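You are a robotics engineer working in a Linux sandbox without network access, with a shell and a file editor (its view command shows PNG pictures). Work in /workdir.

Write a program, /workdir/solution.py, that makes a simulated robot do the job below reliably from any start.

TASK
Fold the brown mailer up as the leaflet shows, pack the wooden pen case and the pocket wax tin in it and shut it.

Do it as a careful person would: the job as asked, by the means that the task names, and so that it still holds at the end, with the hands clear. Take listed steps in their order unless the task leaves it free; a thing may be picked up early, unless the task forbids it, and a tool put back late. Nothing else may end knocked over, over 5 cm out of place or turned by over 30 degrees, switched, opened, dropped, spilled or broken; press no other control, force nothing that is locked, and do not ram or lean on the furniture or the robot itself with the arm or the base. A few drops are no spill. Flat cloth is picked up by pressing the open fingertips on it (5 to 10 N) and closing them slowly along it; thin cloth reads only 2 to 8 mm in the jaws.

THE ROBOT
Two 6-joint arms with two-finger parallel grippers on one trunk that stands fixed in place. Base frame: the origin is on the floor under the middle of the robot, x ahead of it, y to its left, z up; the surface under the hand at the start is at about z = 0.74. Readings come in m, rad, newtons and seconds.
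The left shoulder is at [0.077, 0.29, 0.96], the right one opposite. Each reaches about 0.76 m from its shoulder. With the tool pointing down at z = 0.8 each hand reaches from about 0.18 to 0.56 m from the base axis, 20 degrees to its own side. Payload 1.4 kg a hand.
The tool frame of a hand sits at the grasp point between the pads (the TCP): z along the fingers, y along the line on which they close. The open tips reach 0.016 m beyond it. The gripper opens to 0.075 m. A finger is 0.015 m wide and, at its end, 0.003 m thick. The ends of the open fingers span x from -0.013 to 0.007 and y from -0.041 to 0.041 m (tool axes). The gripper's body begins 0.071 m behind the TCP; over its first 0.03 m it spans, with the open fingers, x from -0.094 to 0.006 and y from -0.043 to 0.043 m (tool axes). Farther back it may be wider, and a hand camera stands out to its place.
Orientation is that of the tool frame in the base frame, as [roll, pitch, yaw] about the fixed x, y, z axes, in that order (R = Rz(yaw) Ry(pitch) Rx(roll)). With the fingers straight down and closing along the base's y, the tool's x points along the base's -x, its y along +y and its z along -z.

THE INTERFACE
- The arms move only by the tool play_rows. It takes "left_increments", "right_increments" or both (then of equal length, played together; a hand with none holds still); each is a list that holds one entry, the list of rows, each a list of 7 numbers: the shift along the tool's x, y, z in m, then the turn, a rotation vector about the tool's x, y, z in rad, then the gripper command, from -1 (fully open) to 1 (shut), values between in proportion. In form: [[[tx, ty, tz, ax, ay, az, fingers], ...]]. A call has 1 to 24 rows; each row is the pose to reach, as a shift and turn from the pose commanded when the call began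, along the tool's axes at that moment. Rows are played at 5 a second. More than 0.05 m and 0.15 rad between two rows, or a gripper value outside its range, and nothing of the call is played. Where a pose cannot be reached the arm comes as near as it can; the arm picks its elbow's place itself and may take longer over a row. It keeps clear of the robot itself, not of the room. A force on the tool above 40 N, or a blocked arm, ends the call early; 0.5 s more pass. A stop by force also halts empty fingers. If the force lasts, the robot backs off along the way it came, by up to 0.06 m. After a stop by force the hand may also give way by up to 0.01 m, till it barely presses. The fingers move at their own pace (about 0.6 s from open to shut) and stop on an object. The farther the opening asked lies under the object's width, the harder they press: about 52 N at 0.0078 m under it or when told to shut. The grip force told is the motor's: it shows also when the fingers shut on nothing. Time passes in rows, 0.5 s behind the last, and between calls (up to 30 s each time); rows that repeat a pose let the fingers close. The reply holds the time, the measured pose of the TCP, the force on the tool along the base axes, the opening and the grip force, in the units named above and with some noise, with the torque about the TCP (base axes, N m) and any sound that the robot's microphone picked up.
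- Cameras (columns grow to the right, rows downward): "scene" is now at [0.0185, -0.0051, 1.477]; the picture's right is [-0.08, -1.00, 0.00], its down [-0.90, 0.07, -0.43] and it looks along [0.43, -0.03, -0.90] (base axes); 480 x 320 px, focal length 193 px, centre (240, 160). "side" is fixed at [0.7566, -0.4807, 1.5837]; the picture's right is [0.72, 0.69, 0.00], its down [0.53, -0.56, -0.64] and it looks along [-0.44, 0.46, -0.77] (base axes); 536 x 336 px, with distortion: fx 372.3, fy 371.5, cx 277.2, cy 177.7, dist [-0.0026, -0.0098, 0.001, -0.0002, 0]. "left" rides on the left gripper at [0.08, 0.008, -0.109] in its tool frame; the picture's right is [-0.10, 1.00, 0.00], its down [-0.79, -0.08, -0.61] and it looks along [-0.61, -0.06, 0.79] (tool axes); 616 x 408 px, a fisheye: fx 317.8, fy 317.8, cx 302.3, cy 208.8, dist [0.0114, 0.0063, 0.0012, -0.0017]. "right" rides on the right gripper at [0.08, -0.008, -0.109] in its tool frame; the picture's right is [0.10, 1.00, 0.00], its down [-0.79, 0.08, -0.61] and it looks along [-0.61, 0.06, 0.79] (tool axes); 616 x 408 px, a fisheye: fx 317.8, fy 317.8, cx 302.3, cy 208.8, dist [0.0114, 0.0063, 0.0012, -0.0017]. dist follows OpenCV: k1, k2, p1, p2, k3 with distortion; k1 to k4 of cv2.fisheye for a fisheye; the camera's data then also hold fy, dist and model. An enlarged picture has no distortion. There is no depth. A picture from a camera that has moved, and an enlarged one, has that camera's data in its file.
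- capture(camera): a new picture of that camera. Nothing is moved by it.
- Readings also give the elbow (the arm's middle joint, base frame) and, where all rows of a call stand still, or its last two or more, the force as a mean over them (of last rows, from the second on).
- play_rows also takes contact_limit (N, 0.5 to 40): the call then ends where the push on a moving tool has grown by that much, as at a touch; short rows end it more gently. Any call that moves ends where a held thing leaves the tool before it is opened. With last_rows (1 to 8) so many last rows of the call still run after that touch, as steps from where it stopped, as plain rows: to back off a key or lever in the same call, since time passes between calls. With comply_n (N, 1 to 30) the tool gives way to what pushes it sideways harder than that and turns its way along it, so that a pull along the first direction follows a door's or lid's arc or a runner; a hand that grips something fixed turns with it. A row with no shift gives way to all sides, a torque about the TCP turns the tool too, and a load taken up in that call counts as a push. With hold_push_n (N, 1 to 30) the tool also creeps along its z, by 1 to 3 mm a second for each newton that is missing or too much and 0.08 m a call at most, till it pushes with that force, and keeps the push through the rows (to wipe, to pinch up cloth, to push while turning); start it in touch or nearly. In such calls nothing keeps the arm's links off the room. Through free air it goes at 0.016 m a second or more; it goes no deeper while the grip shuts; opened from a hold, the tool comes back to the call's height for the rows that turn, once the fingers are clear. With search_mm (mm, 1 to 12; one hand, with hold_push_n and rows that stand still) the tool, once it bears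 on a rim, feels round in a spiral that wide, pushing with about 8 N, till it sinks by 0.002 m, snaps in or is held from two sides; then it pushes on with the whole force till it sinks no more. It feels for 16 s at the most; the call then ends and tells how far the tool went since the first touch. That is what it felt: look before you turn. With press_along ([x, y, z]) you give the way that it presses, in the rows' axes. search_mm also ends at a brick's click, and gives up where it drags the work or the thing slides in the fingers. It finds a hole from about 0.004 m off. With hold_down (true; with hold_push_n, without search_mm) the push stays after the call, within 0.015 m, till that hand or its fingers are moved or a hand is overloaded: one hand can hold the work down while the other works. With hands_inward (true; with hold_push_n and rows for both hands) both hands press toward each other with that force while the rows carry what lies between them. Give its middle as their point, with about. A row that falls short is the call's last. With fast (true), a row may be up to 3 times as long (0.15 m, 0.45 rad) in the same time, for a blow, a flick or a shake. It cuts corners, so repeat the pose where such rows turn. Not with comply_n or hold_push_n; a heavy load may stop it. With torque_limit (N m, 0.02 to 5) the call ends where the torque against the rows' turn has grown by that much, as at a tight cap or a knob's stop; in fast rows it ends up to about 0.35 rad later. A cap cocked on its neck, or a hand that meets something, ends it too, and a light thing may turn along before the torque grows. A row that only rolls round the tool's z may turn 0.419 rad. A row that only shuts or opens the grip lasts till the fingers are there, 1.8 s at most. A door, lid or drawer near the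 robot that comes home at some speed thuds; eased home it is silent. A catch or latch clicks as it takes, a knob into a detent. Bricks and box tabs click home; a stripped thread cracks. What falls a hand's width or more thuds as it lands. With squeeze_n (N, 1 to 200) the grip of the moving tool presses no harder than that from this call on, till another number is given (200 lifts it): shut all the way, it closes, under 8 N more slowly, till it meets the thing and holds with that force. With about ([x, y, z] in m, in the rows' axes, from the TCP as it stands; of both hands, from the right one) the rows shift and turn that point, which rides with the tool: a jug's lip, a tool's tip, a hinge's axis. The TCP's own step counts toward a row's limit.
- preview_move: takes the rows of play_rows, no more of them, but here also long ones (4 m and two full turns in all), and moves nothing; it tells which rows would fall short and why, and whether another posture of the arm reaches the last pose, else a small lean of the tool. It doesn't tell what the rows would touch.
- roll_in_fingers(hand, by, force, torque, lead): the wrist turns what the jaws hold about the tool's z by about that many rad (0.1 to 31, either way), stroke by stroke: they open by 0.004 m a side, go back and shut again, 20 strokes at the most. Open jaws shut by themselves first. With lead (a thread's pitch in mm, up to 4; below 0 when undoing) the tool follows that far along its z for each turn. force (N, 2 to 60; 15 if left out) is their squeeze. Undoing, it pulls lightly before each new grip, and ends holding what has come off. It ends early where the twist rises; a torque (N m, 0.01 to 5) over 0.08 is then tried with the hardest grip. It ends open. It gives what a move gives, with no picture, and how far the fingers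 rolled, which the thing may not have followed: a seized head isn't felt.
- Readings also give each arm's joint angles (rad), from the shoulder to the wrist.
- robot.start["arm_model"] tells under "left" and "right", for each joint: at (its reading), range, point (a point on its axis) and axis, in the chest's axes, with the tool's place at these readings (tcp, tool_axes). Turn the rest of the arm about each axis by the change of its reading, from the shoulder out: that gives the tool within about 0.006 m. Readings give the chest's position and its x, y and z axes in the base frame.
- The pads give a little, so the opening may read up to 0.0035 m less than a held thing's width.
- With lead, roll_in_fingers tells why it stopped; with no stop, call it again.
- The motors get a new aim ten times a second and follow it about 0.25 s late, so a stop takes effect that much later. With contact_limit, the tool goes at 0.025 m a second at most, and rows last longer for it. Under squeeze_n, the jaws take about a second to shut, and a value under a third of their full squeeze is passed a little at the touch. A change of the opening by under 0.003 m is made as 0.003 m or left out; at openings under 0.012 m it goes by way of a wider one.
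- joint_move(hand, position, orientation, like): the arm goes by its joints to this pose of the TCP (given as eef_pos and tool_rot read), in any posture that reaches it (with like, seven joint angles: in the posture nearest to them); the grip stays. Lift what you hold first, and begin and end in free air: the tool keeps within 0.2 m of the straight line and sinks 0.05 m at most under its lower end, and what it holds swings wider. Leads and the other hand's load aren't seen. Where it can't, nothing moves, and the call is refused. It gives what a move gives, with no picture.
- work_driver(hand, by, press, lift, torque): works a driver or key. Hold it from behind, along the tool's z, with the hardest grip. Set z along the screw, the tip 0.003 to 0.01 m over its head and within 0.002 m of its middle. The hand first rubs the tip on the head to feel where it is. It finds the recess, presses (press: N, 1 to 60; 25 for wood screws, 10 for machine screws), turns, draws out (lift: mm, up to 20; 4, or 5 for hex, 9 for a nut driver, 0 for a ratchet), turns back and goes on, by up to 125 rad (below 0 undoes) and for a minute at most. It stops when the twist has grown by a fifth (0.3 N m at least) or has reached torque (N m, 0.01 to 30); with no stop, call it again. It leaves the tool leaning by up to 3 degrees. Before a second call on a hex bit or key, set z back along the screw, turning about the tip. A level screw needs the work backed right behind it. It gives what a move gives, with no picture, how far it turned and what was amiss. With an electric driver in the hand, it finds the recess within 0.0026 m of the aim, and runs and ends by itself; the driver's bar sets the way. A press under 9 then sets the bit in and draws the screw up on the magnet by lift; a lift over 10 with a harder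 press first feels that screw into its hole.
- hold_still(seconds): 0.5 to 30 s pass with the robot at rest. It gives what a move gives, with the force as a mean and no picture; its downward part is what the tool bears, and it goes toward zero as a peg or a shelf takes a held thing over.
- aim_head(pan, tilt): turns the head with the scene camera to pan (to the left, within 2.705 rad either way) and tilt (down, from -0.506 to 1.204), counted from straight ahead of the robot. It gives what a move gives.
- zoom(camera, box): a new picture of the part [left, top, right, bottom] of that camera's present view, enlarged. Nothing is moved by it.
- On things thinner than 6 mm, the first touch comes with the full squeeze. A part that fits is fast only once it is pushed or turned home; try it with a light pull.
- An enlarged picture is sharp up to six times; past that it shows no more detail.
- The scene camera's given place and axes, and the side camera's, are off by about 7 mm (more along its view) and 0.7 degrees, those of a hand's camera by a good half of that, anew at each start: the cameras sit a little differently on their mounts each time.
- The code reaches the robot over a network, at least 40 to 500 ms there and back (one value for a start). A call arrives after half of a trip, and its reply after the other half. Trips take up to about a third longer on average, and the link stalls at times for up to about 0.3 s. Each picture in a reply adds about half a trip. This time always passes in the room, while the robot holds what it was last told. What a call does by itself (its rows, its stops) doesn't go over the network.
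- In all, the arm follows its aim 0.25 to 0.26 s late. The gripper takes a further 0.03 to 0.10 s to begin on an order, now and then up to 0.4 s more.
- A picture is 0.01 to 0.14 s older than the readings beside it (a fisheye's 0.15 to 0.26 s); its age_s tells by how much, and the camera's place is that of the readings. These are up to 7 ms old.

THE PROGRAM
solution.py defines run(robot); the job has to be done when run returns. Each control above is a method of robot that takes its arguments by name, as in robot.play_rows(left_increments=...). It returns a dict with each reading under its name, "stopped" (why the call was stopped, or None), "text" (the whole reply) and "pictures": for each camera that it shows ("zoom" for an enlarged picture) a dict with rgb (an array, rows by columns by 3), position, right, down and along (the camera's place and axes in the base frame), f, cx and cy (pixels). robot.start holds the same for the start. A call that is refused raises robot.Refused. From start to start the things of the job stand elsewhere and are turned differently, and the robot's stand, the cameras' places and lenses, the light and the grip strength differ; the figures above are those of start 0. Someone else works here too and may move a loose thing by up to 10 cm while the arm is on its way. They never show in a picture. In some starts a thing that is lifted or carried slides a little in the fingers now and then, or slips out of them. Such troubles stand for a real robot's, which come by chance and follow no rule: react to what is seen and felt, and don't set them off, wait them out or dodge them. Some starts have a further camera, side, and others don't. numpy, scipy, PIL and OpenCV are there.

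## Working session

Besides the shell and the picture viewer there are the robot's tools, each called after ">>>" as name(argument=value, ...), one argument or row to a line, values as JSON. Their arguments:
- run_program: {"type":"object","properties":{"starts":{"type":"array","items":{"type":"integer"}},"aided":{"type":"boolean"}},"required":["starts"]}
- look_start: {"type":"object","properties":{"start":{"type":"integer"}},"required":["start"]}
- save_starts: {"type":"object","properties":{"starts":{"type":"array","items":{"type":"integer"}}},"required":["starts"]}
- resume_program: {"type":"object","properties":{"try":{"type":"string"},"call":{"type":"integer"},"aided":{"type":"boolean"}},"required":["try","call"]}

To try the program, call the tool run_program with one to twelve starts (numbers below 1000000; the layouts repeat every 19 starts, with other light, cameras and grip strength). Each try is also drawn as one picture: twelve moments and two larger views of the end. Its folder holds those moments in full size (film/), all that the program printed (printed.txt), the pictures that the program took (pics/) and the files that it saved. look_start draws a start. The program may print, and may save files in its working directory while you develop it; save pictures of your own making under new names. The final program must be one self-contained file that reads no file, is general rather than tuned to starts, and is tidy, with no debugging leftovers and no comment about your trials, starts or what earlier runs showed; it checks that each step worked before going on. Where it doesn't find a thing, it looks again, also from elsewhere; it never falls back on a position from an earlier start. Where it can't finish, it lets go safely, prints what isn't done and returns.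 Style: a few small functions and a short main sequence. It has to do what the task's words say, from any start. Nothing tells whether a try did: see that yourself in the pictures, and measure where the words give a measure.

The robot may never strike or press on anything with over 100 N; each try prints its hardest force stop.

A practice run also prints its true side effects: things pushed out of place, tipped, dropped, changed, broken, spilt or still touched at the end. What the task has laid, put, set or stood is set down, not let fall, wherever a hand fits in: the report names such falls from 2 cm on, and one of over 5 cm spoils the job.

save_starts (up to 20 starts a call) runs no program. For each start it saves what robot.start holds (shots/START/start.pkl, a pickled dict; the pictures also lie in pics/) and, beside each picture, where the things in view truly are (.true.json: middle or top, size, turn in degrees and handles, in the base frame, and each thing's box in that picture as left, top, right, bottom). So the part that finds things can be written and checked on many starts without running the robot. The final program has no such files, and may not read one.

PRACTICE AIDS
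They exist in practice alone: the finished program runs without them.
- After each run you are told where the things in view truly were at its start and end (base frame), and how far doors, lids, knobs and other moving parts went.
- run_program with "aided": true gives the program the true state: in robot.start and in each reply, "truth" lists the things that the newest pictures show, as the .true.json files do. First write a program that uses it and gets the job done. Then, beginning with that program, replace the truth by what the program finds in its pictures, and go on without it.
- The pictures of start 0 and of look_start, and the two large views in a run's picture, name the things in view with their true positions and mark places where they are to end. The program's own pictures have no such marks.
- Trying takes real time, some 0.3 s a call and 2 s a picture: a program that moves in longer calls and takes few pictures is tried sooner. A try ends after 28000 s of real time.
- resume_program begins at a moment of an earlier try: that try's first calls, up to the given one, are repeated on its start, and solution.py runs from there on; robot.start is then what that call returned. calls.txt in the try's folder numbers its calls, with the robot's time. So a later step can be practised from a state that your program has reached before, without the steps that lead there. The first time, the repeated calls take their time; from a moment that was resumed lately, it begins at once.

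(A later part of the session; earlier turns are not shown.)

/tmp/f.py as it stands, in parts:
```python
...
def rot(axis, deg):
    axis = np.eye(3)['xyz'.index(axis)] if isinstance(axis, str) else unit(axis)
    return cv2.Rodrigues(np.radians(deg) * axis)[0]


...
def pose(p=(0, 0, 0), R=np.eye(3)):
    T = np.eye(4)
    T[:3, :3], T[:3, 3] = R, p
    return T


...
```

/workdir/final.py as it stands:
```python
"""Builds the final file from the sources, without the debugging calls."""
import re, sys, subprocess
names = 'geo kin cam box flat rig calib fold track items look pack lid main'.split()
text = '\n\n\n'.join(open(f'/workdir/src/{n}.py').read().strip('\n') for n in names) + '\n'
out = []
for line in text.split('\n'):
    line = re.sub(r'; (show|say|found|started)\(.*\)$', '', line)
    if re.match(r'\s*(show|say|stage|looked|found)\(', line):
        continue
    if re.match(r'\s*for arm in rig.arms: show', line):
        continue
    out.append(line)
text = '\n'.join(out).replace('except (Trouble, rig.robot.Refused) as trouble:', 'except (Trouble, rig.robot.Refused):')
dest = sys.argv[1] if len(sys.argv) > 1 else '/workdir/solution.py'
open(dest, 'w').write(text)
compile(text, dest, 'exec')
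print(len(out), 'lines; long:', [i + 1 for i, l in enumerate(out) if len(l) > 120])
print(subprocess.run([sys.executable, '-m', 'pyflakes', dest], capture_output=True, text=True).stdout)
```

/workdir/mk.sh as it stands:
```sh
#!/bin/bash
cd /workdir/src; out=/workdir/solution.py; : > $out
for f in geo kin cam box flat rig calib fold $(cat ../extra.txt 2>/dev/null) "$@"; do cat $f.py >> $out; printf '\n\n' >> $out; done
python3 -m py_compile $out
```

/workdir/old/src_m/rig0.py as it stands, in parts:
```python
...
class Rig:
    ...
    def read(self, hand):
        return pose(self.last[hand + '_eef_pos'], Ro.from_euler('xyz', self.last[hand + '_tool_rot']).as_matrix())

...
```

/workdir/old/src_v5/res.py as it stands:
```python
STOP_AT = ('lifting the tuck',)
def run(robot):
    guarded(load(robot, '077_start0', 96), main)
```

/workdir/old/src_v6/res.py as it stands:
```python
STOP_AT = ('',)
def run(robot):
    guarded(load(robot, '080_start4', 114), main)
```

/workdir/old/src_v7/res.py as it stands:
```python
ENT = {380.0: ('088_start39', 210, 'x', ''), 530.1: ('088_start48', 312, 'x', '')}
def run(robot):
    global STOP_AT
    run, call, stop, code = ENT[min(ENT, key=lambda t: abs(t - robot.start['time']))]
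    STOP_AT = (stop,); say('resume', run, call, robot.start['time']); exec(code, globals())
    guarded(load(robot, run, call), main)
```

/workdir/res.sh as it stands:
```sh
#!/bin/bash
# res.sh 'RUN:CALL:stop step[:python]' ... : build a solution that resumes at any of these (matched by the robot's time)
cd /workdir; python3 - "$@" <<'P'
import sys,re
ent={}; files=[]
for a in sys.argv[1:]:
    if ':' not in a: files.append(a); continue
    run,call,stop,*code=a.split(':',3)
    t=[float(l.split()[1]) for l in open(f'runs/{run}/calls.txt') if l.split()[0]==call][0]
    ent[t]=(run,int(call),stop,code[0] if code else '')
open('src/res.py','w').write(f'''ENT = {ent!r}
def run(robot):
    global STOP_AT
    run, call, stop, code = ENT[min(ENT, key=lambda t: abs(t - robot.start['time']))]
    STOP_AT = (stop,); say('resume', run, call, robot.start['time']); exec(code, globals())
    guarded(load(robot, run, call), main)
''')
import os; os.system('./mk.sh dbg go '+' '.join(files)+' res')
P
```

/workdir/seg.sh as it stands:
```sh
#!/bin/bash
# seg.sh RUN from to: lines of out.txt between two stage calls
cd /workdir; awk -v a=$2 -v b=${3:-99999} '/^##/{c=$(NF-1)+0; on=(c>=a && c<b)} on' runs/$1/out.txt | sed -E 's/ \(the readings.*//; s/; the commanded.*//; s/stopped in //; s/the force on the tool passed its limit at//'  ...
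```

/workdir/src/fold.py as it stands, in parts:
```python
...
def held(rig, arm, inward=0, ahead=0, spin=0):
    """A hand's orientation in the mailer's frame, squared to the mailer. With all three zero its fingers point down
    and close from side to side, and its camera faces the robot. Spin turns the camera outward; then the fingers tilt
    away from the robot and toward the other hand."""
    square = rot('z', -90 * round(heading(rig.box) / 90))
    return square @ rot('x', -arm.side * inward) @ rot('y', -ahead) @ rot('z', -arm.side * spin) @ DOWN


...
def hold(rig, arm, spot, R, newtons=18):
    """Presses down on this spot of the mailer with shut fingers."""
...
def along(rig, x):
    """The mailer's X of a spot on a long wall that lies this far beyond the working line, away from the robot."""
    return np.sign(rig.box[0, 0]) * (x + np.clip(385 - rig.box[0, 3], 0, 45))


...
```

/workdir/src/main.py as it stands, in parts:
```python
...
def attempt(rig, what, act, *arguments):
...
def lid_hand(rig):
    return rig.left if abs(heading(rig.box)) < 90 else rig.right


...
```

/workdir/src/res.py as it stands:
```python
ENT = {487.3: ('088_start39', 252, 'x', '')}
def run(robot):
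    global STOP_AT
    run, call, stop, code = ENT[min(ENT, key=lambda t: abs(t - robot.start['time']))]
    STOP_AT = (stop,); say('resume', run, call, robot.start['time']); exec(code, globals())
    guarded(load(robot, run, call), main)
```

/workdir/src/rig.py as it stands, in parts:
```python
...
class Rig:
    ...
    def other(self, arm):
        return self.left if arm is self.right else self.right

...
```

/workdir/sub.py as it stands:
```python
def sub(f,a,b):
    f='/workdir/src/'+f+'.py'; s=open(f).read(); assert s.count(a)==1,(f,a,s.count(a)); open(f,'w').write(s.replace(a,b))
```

```bash
cd /workdir && ./seg.sh 095_start51 193 290 | tail -28; ./seg.sh 095_start51 720 800 | grep -v item; ./seg.sh 095_start52 560 700 | grep "LOOK\|lw\|##" | cut -c1-120 | tail -24
```

```text
## the front wall call 234 t=398
242 hold r 1,35,0 e -2,0,-2 F 2,1,21 w0 g41  box+0,+0,-0
247 under l -25,-99,5 e 2,1,-1 F -5,-2,-5 w0 g39  box+0,+0,-0
248 STOPPED row 8 (right hand):  48 N
259 LOOK   
## the front wall call 259 t=446
265 hold r 3,35,1 e -3,0,-2 F 0,-1,21 w0 g41  box+0,+1,-0
268 under l -23,-99,5 e 2,1,-1 F -5,-2,-4 w0 g39  box+0,+1,-0
271 bend 9 141 l -15,-20,32 e 10,2,1 F 2,-5,9 w0 g39 rfe=-11 lfe=-11 front=140 box-2,+2,-0
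272 bend 13 144 l -15,-18,29 e 10,3,-1 F -1,-6,13 w0 g39 rfe=-18 lfe=-18 front=144 box-2,+2,-0
273 bend 14 146 l -15,-17,28 e 10,4,-2 F 1,-6,12 w0 g39 rfe=-23 lfe=-23 front=145 box-2,+2,-0
275 dwell l -16,-19,31 e 9,3,0 F 2,-4,4 w0 g39  box-2,+2,-0
276 out l -27,-89,35 e -1,-2,-2 F 4,1,3 w0 g39 rfe=-10 lfe=-10 front=85 box-2,+2,-0
283 LOOK front87 tuck17   
## the back wall call 283 t=507
290 hold l -41,-14,-2 e -1,-1,-5 F -1,1,21 w0 g39 front=74 box+0,+2,-0
295 under r 20,258,24 e 0,1,0 F -4,5,-3 w46 g0  box+0,+2,-0
296 pinched r 19,255,25 e -1,-2,1 F -2,3,1 w2 g33 lid=2 tuck=27 box+0,+2,-0
298 lifted r 15,30,203 e -5,17,6 F 6,9,-3 w2 g33 back=94 lid=7 tuck=-11 box+0,+3,-0
299 back r 16,203,142 e -4,3,0 F 1,1,2 w2 g33 back=42 lid=2 tuck=10 box+0,+3,-0
301 free r 22,232,186 e 2,-1,1 F 0,-1,-2 w46 g0 tuck=3 box+0,+3,-0
303 under r 20,98,24 e 0,0,-1 F 4,2,2 w0 g36 back=48 box+0,+3,-0
305 bend 9 133 r 27,28,33 e 7,7,3 F 5,10,12 w0 g36 back=134 lw=-8 lid=-13 box+0,+3,-0
306 bend 26 144 r 28,23,27 e 8,1,-4 F -1,12,22 w0 g36 rbe=-14 back=142 lbe=-14 lw=-10 lid=-27 box+0,+3,-0
307 bend 26 146 r 29,22,26 e 9,0,-5 F -1,11,23 w0 g36 rbe=-21 back=144 lbe=-21 lid=-31 box+0,+3,-0
309 dwell r 27,23,29 e 7,1,-2 F 0,8,9 w0 g36 rbe=-23 lbe=-23 box+0,+3,-0
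310 out r 22,88,36 e 2,1,-1 F 0,0,2 w0 g36 rbe=-10 back=82 lbe=-10 lw=-1 lid=-14 box+0,+3,-0
317 LOOK front74 back82 lid-12 tuck5 q85  
## shutting the lid call 726 t=1441
732 onto r 19,70,175 e 1,1,1 F 4,-5,1 w72 g0 back=91 lid=-3 tuck=105 box+1,-2,-0
733 astride r 22,39,141 e 4,-1,-19 F -6,9,3 w48 g17 lid=-7 tuck=125 box+2,-6,-0
734 STOPPED row 7 (right hand): the held thing left the tool
736 riding r 23,-7,114 e 4,8,2 F -2,4,3 w44 g2 lid=14 tuck=130 box+2,-28,-1
739 bent r 17,-22,96 e -2,1,1 F -3,3,2 w45 g2 lid=18 tuck=125 box-3,-47,-0
740 bent r 15,-23,88 e -3,4,8 F 2,-3,9 w45 g3 lid=26 box-4,-45,+1
741 open r 13,-30,94 e -5,20,11 F 2,-2,6 w72 g1 lid=11 tuck=92 box-4,-45,+1
742 home r 10,-21,87 e -8,33,24 F 2,-1,19 w72 g3 lid=29 box-4,-43,+1 tilt13
744 away r 21,-44,139 e 2,10,6 F 0,0,-1 w72 g0 lid=14 tuck=76 box-1,-53,-1
749 LOOK lid15 tuck73 q89 box+2,-54,-3 
## shutting the lid call 749 t=1496
754 onto r 18,14,140 e 0,-5,-5 F -1,0,4 w72 g1 lid=25 tuck=105 box+0,-2,-1
755 astride r 21,8,128 e 3,6,-7 F -4,5,2 w44 g2 tuck=126 box+1,+1,+0
756 riding r 21,-8,112 e 3,10,3 F -3,4,3 w44 g2 lid=40 box+1,+1,+0
758 bent r 20,-24,95 e 1,1,3 F -2,2,4 w44 g2 lid=55 tuck=122 box-2,-5,+0
759 bent r 20,-31,74 e 2,-3,-3 F 1,-1,6 w44 g2 lid=73 tuck=118 box-2,-5,+0
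760 open r 18,-54,74 e -1,-1,-7 F 3,-3,3 w72 g1 lid=78 tuck=99 box-1,-14,-2
761 home r 18,-58,58 e -1,-2,-3 F -1,-1,16 w72 g0 lid=91 tuck=88 box-1,-15,-2
763 away r 17,-50,134 e -2,6,3 F -1,0,-3 w72 g0  box-1,-15,-2
767 LOOK lid90 tuck89 q83 box-2,-14,-2 
DONE
ri=87 rt=93 rbe=90 ro=90 rw=96 rfe=90 lfe=90 li=88 lt=91 lo=90 back~91 front~89 lbe=90 lw=95 lid~92 tuck~88 box+1,-0,-0
STATE end call 767
## the left wing call 574 t=1086
584 swept l -55,68,112 e -2,0,-1 F -1,-5,2 w16 g1 lw=163 lid=-15 box+1,+1,+1
585 pinched l -54,67,112 e -2,-1,-1 F -3,-5,4 w7 g42 lw=172 lid=-12 box+1,+1,+1
587 out l -100,66,118 e 2,0,1 F 3,-7,1 w59 g0 lw=76 lid=-27 box+1,+1,+1
596 LOOK lid-23 lw76   
## the left wing call 596 t=1129
607 swept l -56,74,112 e -3,-2,0 F -4,-1,3 w16 g1 lw=170 lid=-18 box-0,-0,+0
608 pinched l -55,70,113 e -2,-5,0 F -4,-2,4 w7 g45 lw=172 lid=-12 box+1,+1,-1
610 out l -101,76,121 e 1,1,2 F 4,-7,2 w62 g0 lw=101 lid=-23 box+1,+1,-1
619 LOOK lw98   
## the right wing call 619 t=1174
642 LOOK lid-16 rw60   
## the right wing call 642 t=1224
666 LOOK lid-21 rw96   
## shutting the lid call 667 t=1269
684 away r 16,-48,137 e -3,5,4 F 0,0,-2 w72 g0 lw=117 lid=91 tuck=88 box-2,-4,-2
688 LOOK lid89 tuck89   
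lfe=90 li=90 lt=89 lo=90 front~89 lbe=90 back~91 rfe=90 lw=117 ro=90 rbe=90 rt=93 lid~91 ri=87 rw=96 tuck~88 box+0,-1,-0
```

```bash
cd /workdir && python3 - <<'E'
from sub import sub
sub('fold',"hold(rig, other, (along(rig, -10), 35, 3), held(rig, other, 45, 5))","hold(rig, other, (along(rig, -10), 14, 3), held(rig, other, 45, 5))")
sub('pack',"""    return rig.box @ (pose([0, -3, 3], rot('z', 90 + 90 * arm.u)) if name == 'pen case' else pose([0, -11, 3], rot('z', 90)))""",
"""    if name == 'tin':
        return rig.box @ pose([0, -11, 3], rot('z', 90))
    return rig.box @ pose([4 * arm.u + 1, -3, 3], rot('z', 90 + 90 * arm.u))""")
sub('pack',"abs(x) < (7 if y < 15 else 20)","abs(x) < (5.5 if y < 15 else 20)")
E
./seg.sh 095_start51 209 234; ./res.sh '095_start51:209:lifting the tuck' '095_start50:217:lifting the tuck'; grep "## the front wall" runs/095_start50/out.txt
```

```text
## the front wall call 209 t=348
217 hold r 2,36,0 e -1,1,-2 F 1,1,23 w0 g40  box+1,+1,-1
222 under l -25,-99,3 e 3,1,-3 F -4,-2,-4 w0 g39  box+1,+1,-1
223 STOPPED row 7 (right hand):  41 N
234 LOOK front25   
## the front wall call 219 t=332
```

```bash
cd /workdir && ./res.sh '095_start51:209:lifting the tuck' '095_start50:219:lifting the tuck'
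```

```text
(no output)
```

>>> resume_program(
  try="runs/095_start51",
  call=209,
  aided=true,
)

```text
start 51: the program ran to its end; ended at 348 s after 0 calls; force stops 0; side effects: none; picture: runs/096_start51/film.png
truly, at the start (base frame, m): brown mailer middle [0.352, -0.037, 0.741], turned -113.0 degrees; wooden pen case middle [0.497, -0.336, 0.749], turned -144.0 degrees; brown mailer inside top [0.355, -0.039, 0.743], turned -113.0 degrees; pocket wax tin middle [0.355, 0.334, 0.749], turned 133.0 degrees; brown mailer right outer wall middle [0.299, -0.158, 0.741], turned to -0.0 degrees (shut 90.0, open 0.0); brown mailer right wall top middle [0.286, -0.189, 0.741], turned to 0.0 degrees (shut 90.0, open 0.0); brown mailer right back ear middle [0.382, -0.184, 0.741], turned to 0.0 degrees (shut 90.0, open 0.0); brown mailer right inner wall middle [0.272, -0.219, 0.741], turned to 0.0 degrees (shut 90.0, open 0.0); brown mailer right front ear middle [0.223, -0.115, 0.741], turned to -0.0 degrees (shut 90.0, open 0.0); brown mailer back wall middle [0.432, -0.072, 0.741], turned to -0.0 degrees (shut 90.0, open 0.0); brown mailer front wall middle [0.271, -0.002, 0.741], turned to 0.0 degrees (shut 90.0, open 0.0); brown mailer right lid wing middle [0.468, -0.21, 0.741], turned to 0.0 degrees (shut 90.0, open 0.0); brown mailer left front ear middle [0.321, 0.11, 0.741], turned to -0.0 degrees (shut 90.0, open 0.0); brown mailer lid middle [0.512, -0.107, 0.741], turned to -0.0 degrees (shut 90.0, open 0.0); brown mailer left outer wall middle [0.404, 0.084, 0.741], turned to -0.0 degrees (shut 90.0, open 0.0); brown mailer left wall top middle [0.417, 0.115, 0.741], turned to 0.0 degrees (shut 90.0, open 0.0)
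truly, at the end (base frame, m): brown mailer middle [0.394, 0.069, 0.742], turned -177.0 degrees; wooden pen case middle [0.44, -0.436, 0.749], turned -179.0 degrees; brown mailer inside top [0.394, 0.065, 0.743], turned -177.0 degrees; pocket wax tin middle [0.435, 0.439, 0.749], turned 13.0 degrees; brown mailer tuck flap middle [0.41, -0.187, 0.749], turned to 15.7 degrees (shut 90.0, open 0.0); brown mailer right front ear middle [0.266, 0.146, 0.752], turned to 0.0 degrees (shut 90.0, open 0.0); brown mailer front wall middle [0.389, 0.155, 0.752], turned to 20.5 degrees (shut 90.0, open 0.0); brown mailer right lid wing middle [0.293, -0.113, 0.742], turned to 0.0 degrees (shut 90.0, open 0.0); brown mailer lid middle [0.405, -0.105, 0.742], turned to -0.0 degrees (shut 90.0, open 0.0); brown mailer left front ear middle [0.512, 0.161, 0.752], turned to 0.0 degrees (shut 90.0, open 0.0); brown mailer right outer wall middle [0.263, 0.061, 0.742], turned to 0.0 degrees (shut 90.0, open 0.0); brown mailer right wall top middle [0.229, 0.059, 0.742], turned to -0.0 degrees (shut 90.0, open 0.0); brown mailer right inner wall middle [0.196, 0.057, 0.742], turned to -0.0 degrees (shut 90.0, open 0.0); brown mailer right back ear middle [0.277, -0.025, 0.742], turned to 0.1 degrees (shut 90.0, open 0.0)
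truly, parts that move: brown mailer right outer wall turns from 90 (shut) to 0 (open) degrees: -0 at the start, -0 to -0 on the way, 0 at the end; brown mailer right wall top turns from 90 (shut) to 0 (open) degrees: 0 at the start, 0 to 0 on the way, -0 at the end; brown mailer right back ear turns from 90 (shut) to 0 (open) degrees: 0 at the start, 0 to 0.1 on the way, 0.1 at the end; brown mailer right inner wall turns from 90 (shut) to 0 (open) degrees: 0 at the start, 0 to 0 on the way, -0 at the end; brown mailer right front ear turns from 90 (shut) to 0 (open) degrees: -0 at the start, -0 to -0 on the way, 0 at the end; brown mailer back wall turns from 90 (shut) to 0 (open) degrees: -0 at the start, -0 to -0 on the way, 0 at the end; brown mailer front wall turns from 90 (shut) to 0 (open) degrees: 0 at the start, 0 to 49.9 on the way, 20.5 at the end; brown mailer right lid wing turns from 90 (shut) to 0 (open) degrees: 0 at the start, -0.1 to 0 on the way, 0 at the end
```

```bash
cd /workdir && for d in $(ls -d runs/* | sort -V | tail -1); do echo $d; grep -v '^  \|Trace' $d/out.txt | tail -24 | cut -c1-230; done
```

```text
runs/096_start51
resume 095_start51 209 348.3
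UNFINISHED STOP lifting the tuck
front=20 tuck=16 box+1,+1,-1
STATE end call 209
```

```bash
cd /workdir && cat > src/e17.py <<'E'
def main(rig):
    attempt(rig, 'front', raise_front, rig.other(lid_hand(rig)))
E
./res.sh '095_start51:209:x' '095_start50:219:x' e17
```

```text
(no output)
```

>>> resume_program(
  try="runs/095_start51",
  call=209,
  aided=true,
)

```text
start 51: the program ran to its end; ended at 410 s after 25 calls; force stops 0; side effects: none; picture: runs/097_start51/film.png
truly, at the start (base frame, m): brown mailer middle [0.352, -0.037, 0.741], turned -113.0 degrees; wooden pen case middle [0.497, -0.336, 0.749], turned -144.0 degrees; brown mailer inside top [0.355, -0.039, 0.743], turned -113.0 degrees; pocket wax tin middle [0.355, 0.334, 0.749], turned 133.0 degrees; brown mailer right outer wall middle [0.299, -0.158, 0.741], turned to -0.0 degrees (shut 90.0, open 0.0); brown mailer right wall top middle [0.286, -0.189, 0.741], turned to 0.0 degrees (shut 90.0, open 0.0); brown mailer right back ear middle [0.382, -0.184, 0.741], turned to 0.0 degrees (shut 90.0, open 0.0); brown mailer right inner wall middle [0.272, -0.219, 0.741], turned to 0.0 degrees (shut 90.0, open 0.0); brown mailer right front ear middle [0.223, -0.115, 0.741], turned to -0.0 degrees (shut 90.0, open 0.0); brown mailer back wall middle [0.432, -0.072, 0.741], turned to -0.0 degrees (shut 90.0, open 0.0); brown mailer front wall middle [0.271, -0.002, 0.741], turned to 0.0 degrees (shut 90.0, open 0.0); brown mailer right lid wing middle [0.468, -0.21, 0.741], turned to 0.0 degrees (shut 90.0, open 0.0); brown mailer left front ear middle [0.321, 0.11, 0.741], turned to -0.0 degrees (shut 90.0, open 0.0); brown mailer lid middle [0.512, -0.107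, 0.741], turned to -0.0 degrees (shut 90.0, open 0.0); brown mailer left outer wall middle [0.404, 0.084, 0.741], turned to -0.0 degrees (shut 90.0, open 0.0); brown mailer left wall top middle [0.417, 0.115, 0.741], turned to 0.0 degrees (shut 90.0, open 0.0)
truly, at the end (base frame, m): brown mailer middle [0.39, 0.068, 0.742], turned -177.0 degrees; wooden pen case middle [0.44, -0.436, 0.749], turned -179.0 degrees; brown mailer inside top [0.39, 0.064, 0.743], turned -177.0 degrees; pocket wax tin middle [0.435, 0.439, 0.749], turned 13.0 degrees; brown mailer tuck flap middle [0.401, -0.188, 0.749], turned to 15.7 degrees (shut 90.0, open 0.0); brown mailer right front ear middle [0.264, 0.127, 0.77], turned to -10.3 degrees (shut 90.0, open 0.0); brown mailer front wall middle [0.387, 0.128, 0.772], turned to 85.3 degrees (shut 90.0, open 0.0); brown mailer right lid wing middle [0.286, -0.112, 0.742], turned to 0.0 degrees (shut 90.0, open 0.0); brown mailer lid middle [0.398, -0.106, 0.742], turned to -0.1 degrees (shut 90.0, open 0.0); brown mailer left front ear middle [0.509, 0.138, 0.77], turned to -10.3 degrees (shut 90.0, open 0.0); brown mailer right outer wall middle [0.258, 0.062, 0.742], turned to 0.5 degrees (shut 90.0, open 0.0); brown mailer right wall top middle [0.224, 0.06, 0.742], turned to -0.6 degrees (shut 90.0, open 0.0); brown mailer right inner wall middle [0.191, 0.059, 0.742], turned to -0.4 degrees (shut 90.0, open 0.0); brown mailer left lid wing middle [0.51, -0.102, 0.742], turned to 1.4 degrees (shut 90.0, open 0.0)
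truly, parts that move: brown mailer right outer wall turns from 90 (shut) to 0 (open) degrees: -0 at the start, -0 to 0.5 on the way, 0.5 at the end; brown mailer right wall top turns from 90 (shut) to 0 (open) degrees: 0 at the start, -0.6 to 0 on the way, -0.6 at the end; brown mailer right back ear turns from 90 (shut) to 0 (open) degrees: 0 at the start, 0 to 0.1 on the way, -0 at the end; brown mailer right inner wall turns from 90 (shut) to 0 (open) degrees: 0 at the start, -0.4 to 0 on the way, -0.4 at the end; brown mailer right front ear turns from 90 (shut) to 0 (open) degrees: -0 at the start, -25.7 to -0 on the way, -10.3 at the end; brown mailer back wall turns from 90 (shut) to 0 (open) degrees: -0 at the start, -0.3 to -0 on the way, -0.3 at the end; brown mailer front wall turns from 90 (shut) to 0 (open) degrees: 0 at the start, 0 to 145.5 on the way, 85.3 at the end; brown mailer right lid wing turns from 90 (shut) to 0 (open) degrees: 0 at the start, 0 to 0 on the way, 0 at the end
```

```bash
cd /workdir && for d in $(ls -d runs/* | sort -V | tail -1); do echo $d; grep -v '^  \|Trace' $d/out.txt | tail -24 | cut -c1-230; done
```

```text
runs/097_start51
resume 095_start51 209 348.3
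## front call 209 t=348
214 hold r 2,12,1 e -2,-2,-2 F 1,2,22 w0 g41  box-0,+0,-1
219 under l -26,-98,5 e 2,1,-1 F -4,-2,-4 w0 g40  box-0,+0,-1
222 bend 9 142 l -20,-22,30 e 8,-1,-1 F 3,-6,11 w0 g39 rfe=-13 lfe=-13 front=141 box-0,+0,-1
223 bend 13 144 l -20,-21,28 e 8,0,-3 F 0,-6,13 w0 g40 rfe=-18 lfe=-18 front=143 box-0,+0,-1
224 bend 15 146 l -20,-20,27 e 8,2,-4 F -1,-6,13 w0 g39 rfe=-24 lfe=-24 front=145 box-0,+0,-1
226 dwell l -21,-20,30 e 7,1,-1 F 2,-4,4 w0 g40  box-0,+0,-1
227 out l -29,-88,35 e -2,-1,-2 F 5,2,2 w0 g40 rfe=-10 lfe=-10 front=86 box-0,+0,-1
234 LOOK front87   
rfe=-10 lfe=-10 front=85 tuck=16 box+1,+2,-0
STATE end call 234
```

```bash
cd /workdir && python3 final.py /tmp/f.py && python3 - <<'E'
import ast,re,collections
src=open('/tmp/f.py').read(); t=ast.parse(src)
cnt=collections.Counter(re.findall(r'\w+',src))
for n in ast.walk(t):
    if isinstance(n,(ast.FunctionDef,ast.ClassDef)) and cnt[n.name]<2: print('unused def',n.name)
    if isinstance(n,ast.FunctionDef):
        names=[x for x in ast.walk(n) if isinstance(x,ast.Name)]
        loads={x.id for x in names if isinstance(x.ctx,ast.Load)}
        for x in {x.id for x in names if isinstance(x.ctx,ast.Store)}|{a.arg for a in n.args.args}:
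            if x not in loads and x not in('_','self'): print('unused var',n.name,x)
for n in t.body:
    if isinstance(n,ast.Assign):
        for x in ast.walk(n.targets[0]):
            if isinstance(x,ast.Name) and cnt[x.id]<2: print('unused const',x.id)
for a in {x.attr for x in ast.walk(t) if isinstance(x,ast.Attribute) and isinstance(x.ctx,ast.Store)}-{x.attr for x in ast.walk(t) if isinstance(x,ast.Attribute) and isinstance(x.ctx,ast.Load)}: print('unused attr',a)
for i,l in enumerate(src.split('\n')):
    if len(l)>120: print(i+1,l)
print(sorted([(n.end_lineno-n.lineno+1,n.name) for n in ast.walk(t) if isinstance(n,ast.FunctionDef)])[-12:], len([n for n in t.body if isinstance(n,ast.FunctionDef)]))
E
```

```text
1713 lines; long: [294, 307, 308, 371, 446, 489, 490, 867, 909, 975, 1013, 1064, 1109, 1119, 1122, 1160, 1248, 1305, 1317, 1360, 1410, 1547, 1551, 1554, 1676]

unused var attempt what
unused def run
294         cv2.fillPoly(shape, [np.round((OUTLINE @ rot('z', deg)[:2, :2].T / cell + 64)[:, ::-1] * 8).astype(np.int32)], 1, shift=3)
307     crop = cv2.resize(cv2.GaussianBlur(grey[v0:v0 + 60, u0:u0 + 48], (0, 0), 0.6), None, fx=4, fy=4, interpolation=cv2.INTER_CUBIC)
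308     labels = cv2.connectedComponents((crop < (np.percentile(crop[-40:], 10) + np.median(crop[:100])) / 2).astype(np.uint8))[1]
371         *path, A, B = [self.aim] + [T for A, B in zip([self.aim, *goals], goals) for T in steps(A, B, pace, min(pace / 2.2, 7.5))]
446                 arms[0].sent = pose(arms[0].sent[:3, 3], arms[0].read[:3, :3])  # a hand that stays turned aside is left so
489              (-20, 80, 830, 0, -45, 0), (-10, 100, 840, 45, 0, 0), (-20, 120, 840, -45, 20, 0), (-30, 20, 830, -60, 0, 15)]
490     return [pose([x + dx, y + side * dy, z], rot('y', pitch) @ rot('x', side * roll) @ rot('z', side * yaw) @ DOWN) @ TIP
867     """Takes the mailer by its front wall and tips it toward the hand's own end, so that the table bends that side up."""
909     rig.play({arm: [rolled(rig, arm, a, np.interp(a, [0, 30, 100, 135], [0, 2, 2, 6.5])) for a in np.linspace(8, 190, 36)]})
975     rig.play({arm: [rolled(rig, arm, a, np.interp(a, [195, 235], [6, 4])) for a in np.linspace(205 if curled else 194, 245, 14)]})
1013     creases = [(point, axis) for other, (parent, point, axis, _) in PANELS.items() if parent and name in (other, parent)]
1064     brown = np.clip((warm - 0.15) / 0.1, -1, np.where(cv2.dilate(cv2.blur(red, (3, 3)), np.ones((5, 5))) > 0.1, 1, -0.5))
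1109         return np.vdot(np.float32(image > 0), card) + np.vdot(np.float32(image), cut) - abs(x - start)[3:].clip(0, 15).sum(), x
1119         J = np.array([(view.pixels(corners(*state(best[1] + way))) - view.pixels(corners(*state(best[1])))).ravel() for way in alone])
1122             best = scan(way, np.arange(-160, 161, 4) if step > 1 and 3 <= k < len(start) else step * np.array([-9, -6, -3, 3, 6, 9]))
1160         shape, (u, v, _) = np.zeros((2 * r + 1, 2 * r + 1, 2), np.float32), np.int32(np.round(rim @ rot('z', turn).T / cell)).T + r
1248             best = max(best, observe(rig, rig.box @ slide([0, 0, turn]), guesses(rig), loose, 45), key=lambda seen: seen[0])
1305     return pose([0, 0, 5], rot('y', -lean) @ DOWN) @ pose([np.interp(lean, [-15, 15], [6, -4]), 0, -5 * np.sin(np.radians(abs(lean)))])
1317         return min(min(camera - 175, 610 - camera, body - 240, bulge - 175) / 150, *(margin(arm.side, raised(T, z)) for z in (0, 60)))
1360         return [pose([420, 440 * arm.side, TABLE], rot('z', -a * arm.side)) for a in ((0, 45, 90) if name == 'tin' else [0])]
1410             rig.go(arm, raised(arm.aim, (T - arm.aim)[2, 3] + 80), raised(beside, 80), raised(beside, 15), raised(origin, 15), pace=25)
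1547         return row(spot('tuck', 263 + 5 * u, lid, tuck), -1, np.interp(lid, [-20, 0], [15, 0]), np.interp(u, [0.65, 1], [72, 46]), 0, 1 + 4 * u)
1551         return row(p, -1, np.interp(lid, [25, 66], [0, 30]), 46, np.interp(lid, [5, 60], [0.4, -1.2]), np.interp(lid, [5, 40], [5, 4]))
1554         return row(spot('lid', 189 + 6 * u, lid), 1, np.interp(u, [0, 0.5, 1], [30, 15, 8]), np.interp(u, [0, 0.4, 1], [46, 50, 72]),
1676         until(rig, f'the {arm.name} side wall', lambda: arm.name in rig.latched and rig.angles[arm.name + ' outer'] > 80,
[(20, 'bend_wing'), (20, 'calibrate'), (20, 'carry'), (20, 'pinch_wing'), (21, 'carry_in'), (21, 'lift_lid'), (23, 'crease_tuck'), (24, 'fit_mailer'), (25, 'pry'), (29, 'send'), (30, 'drag'), (39, 'shut_lid')] 131
```

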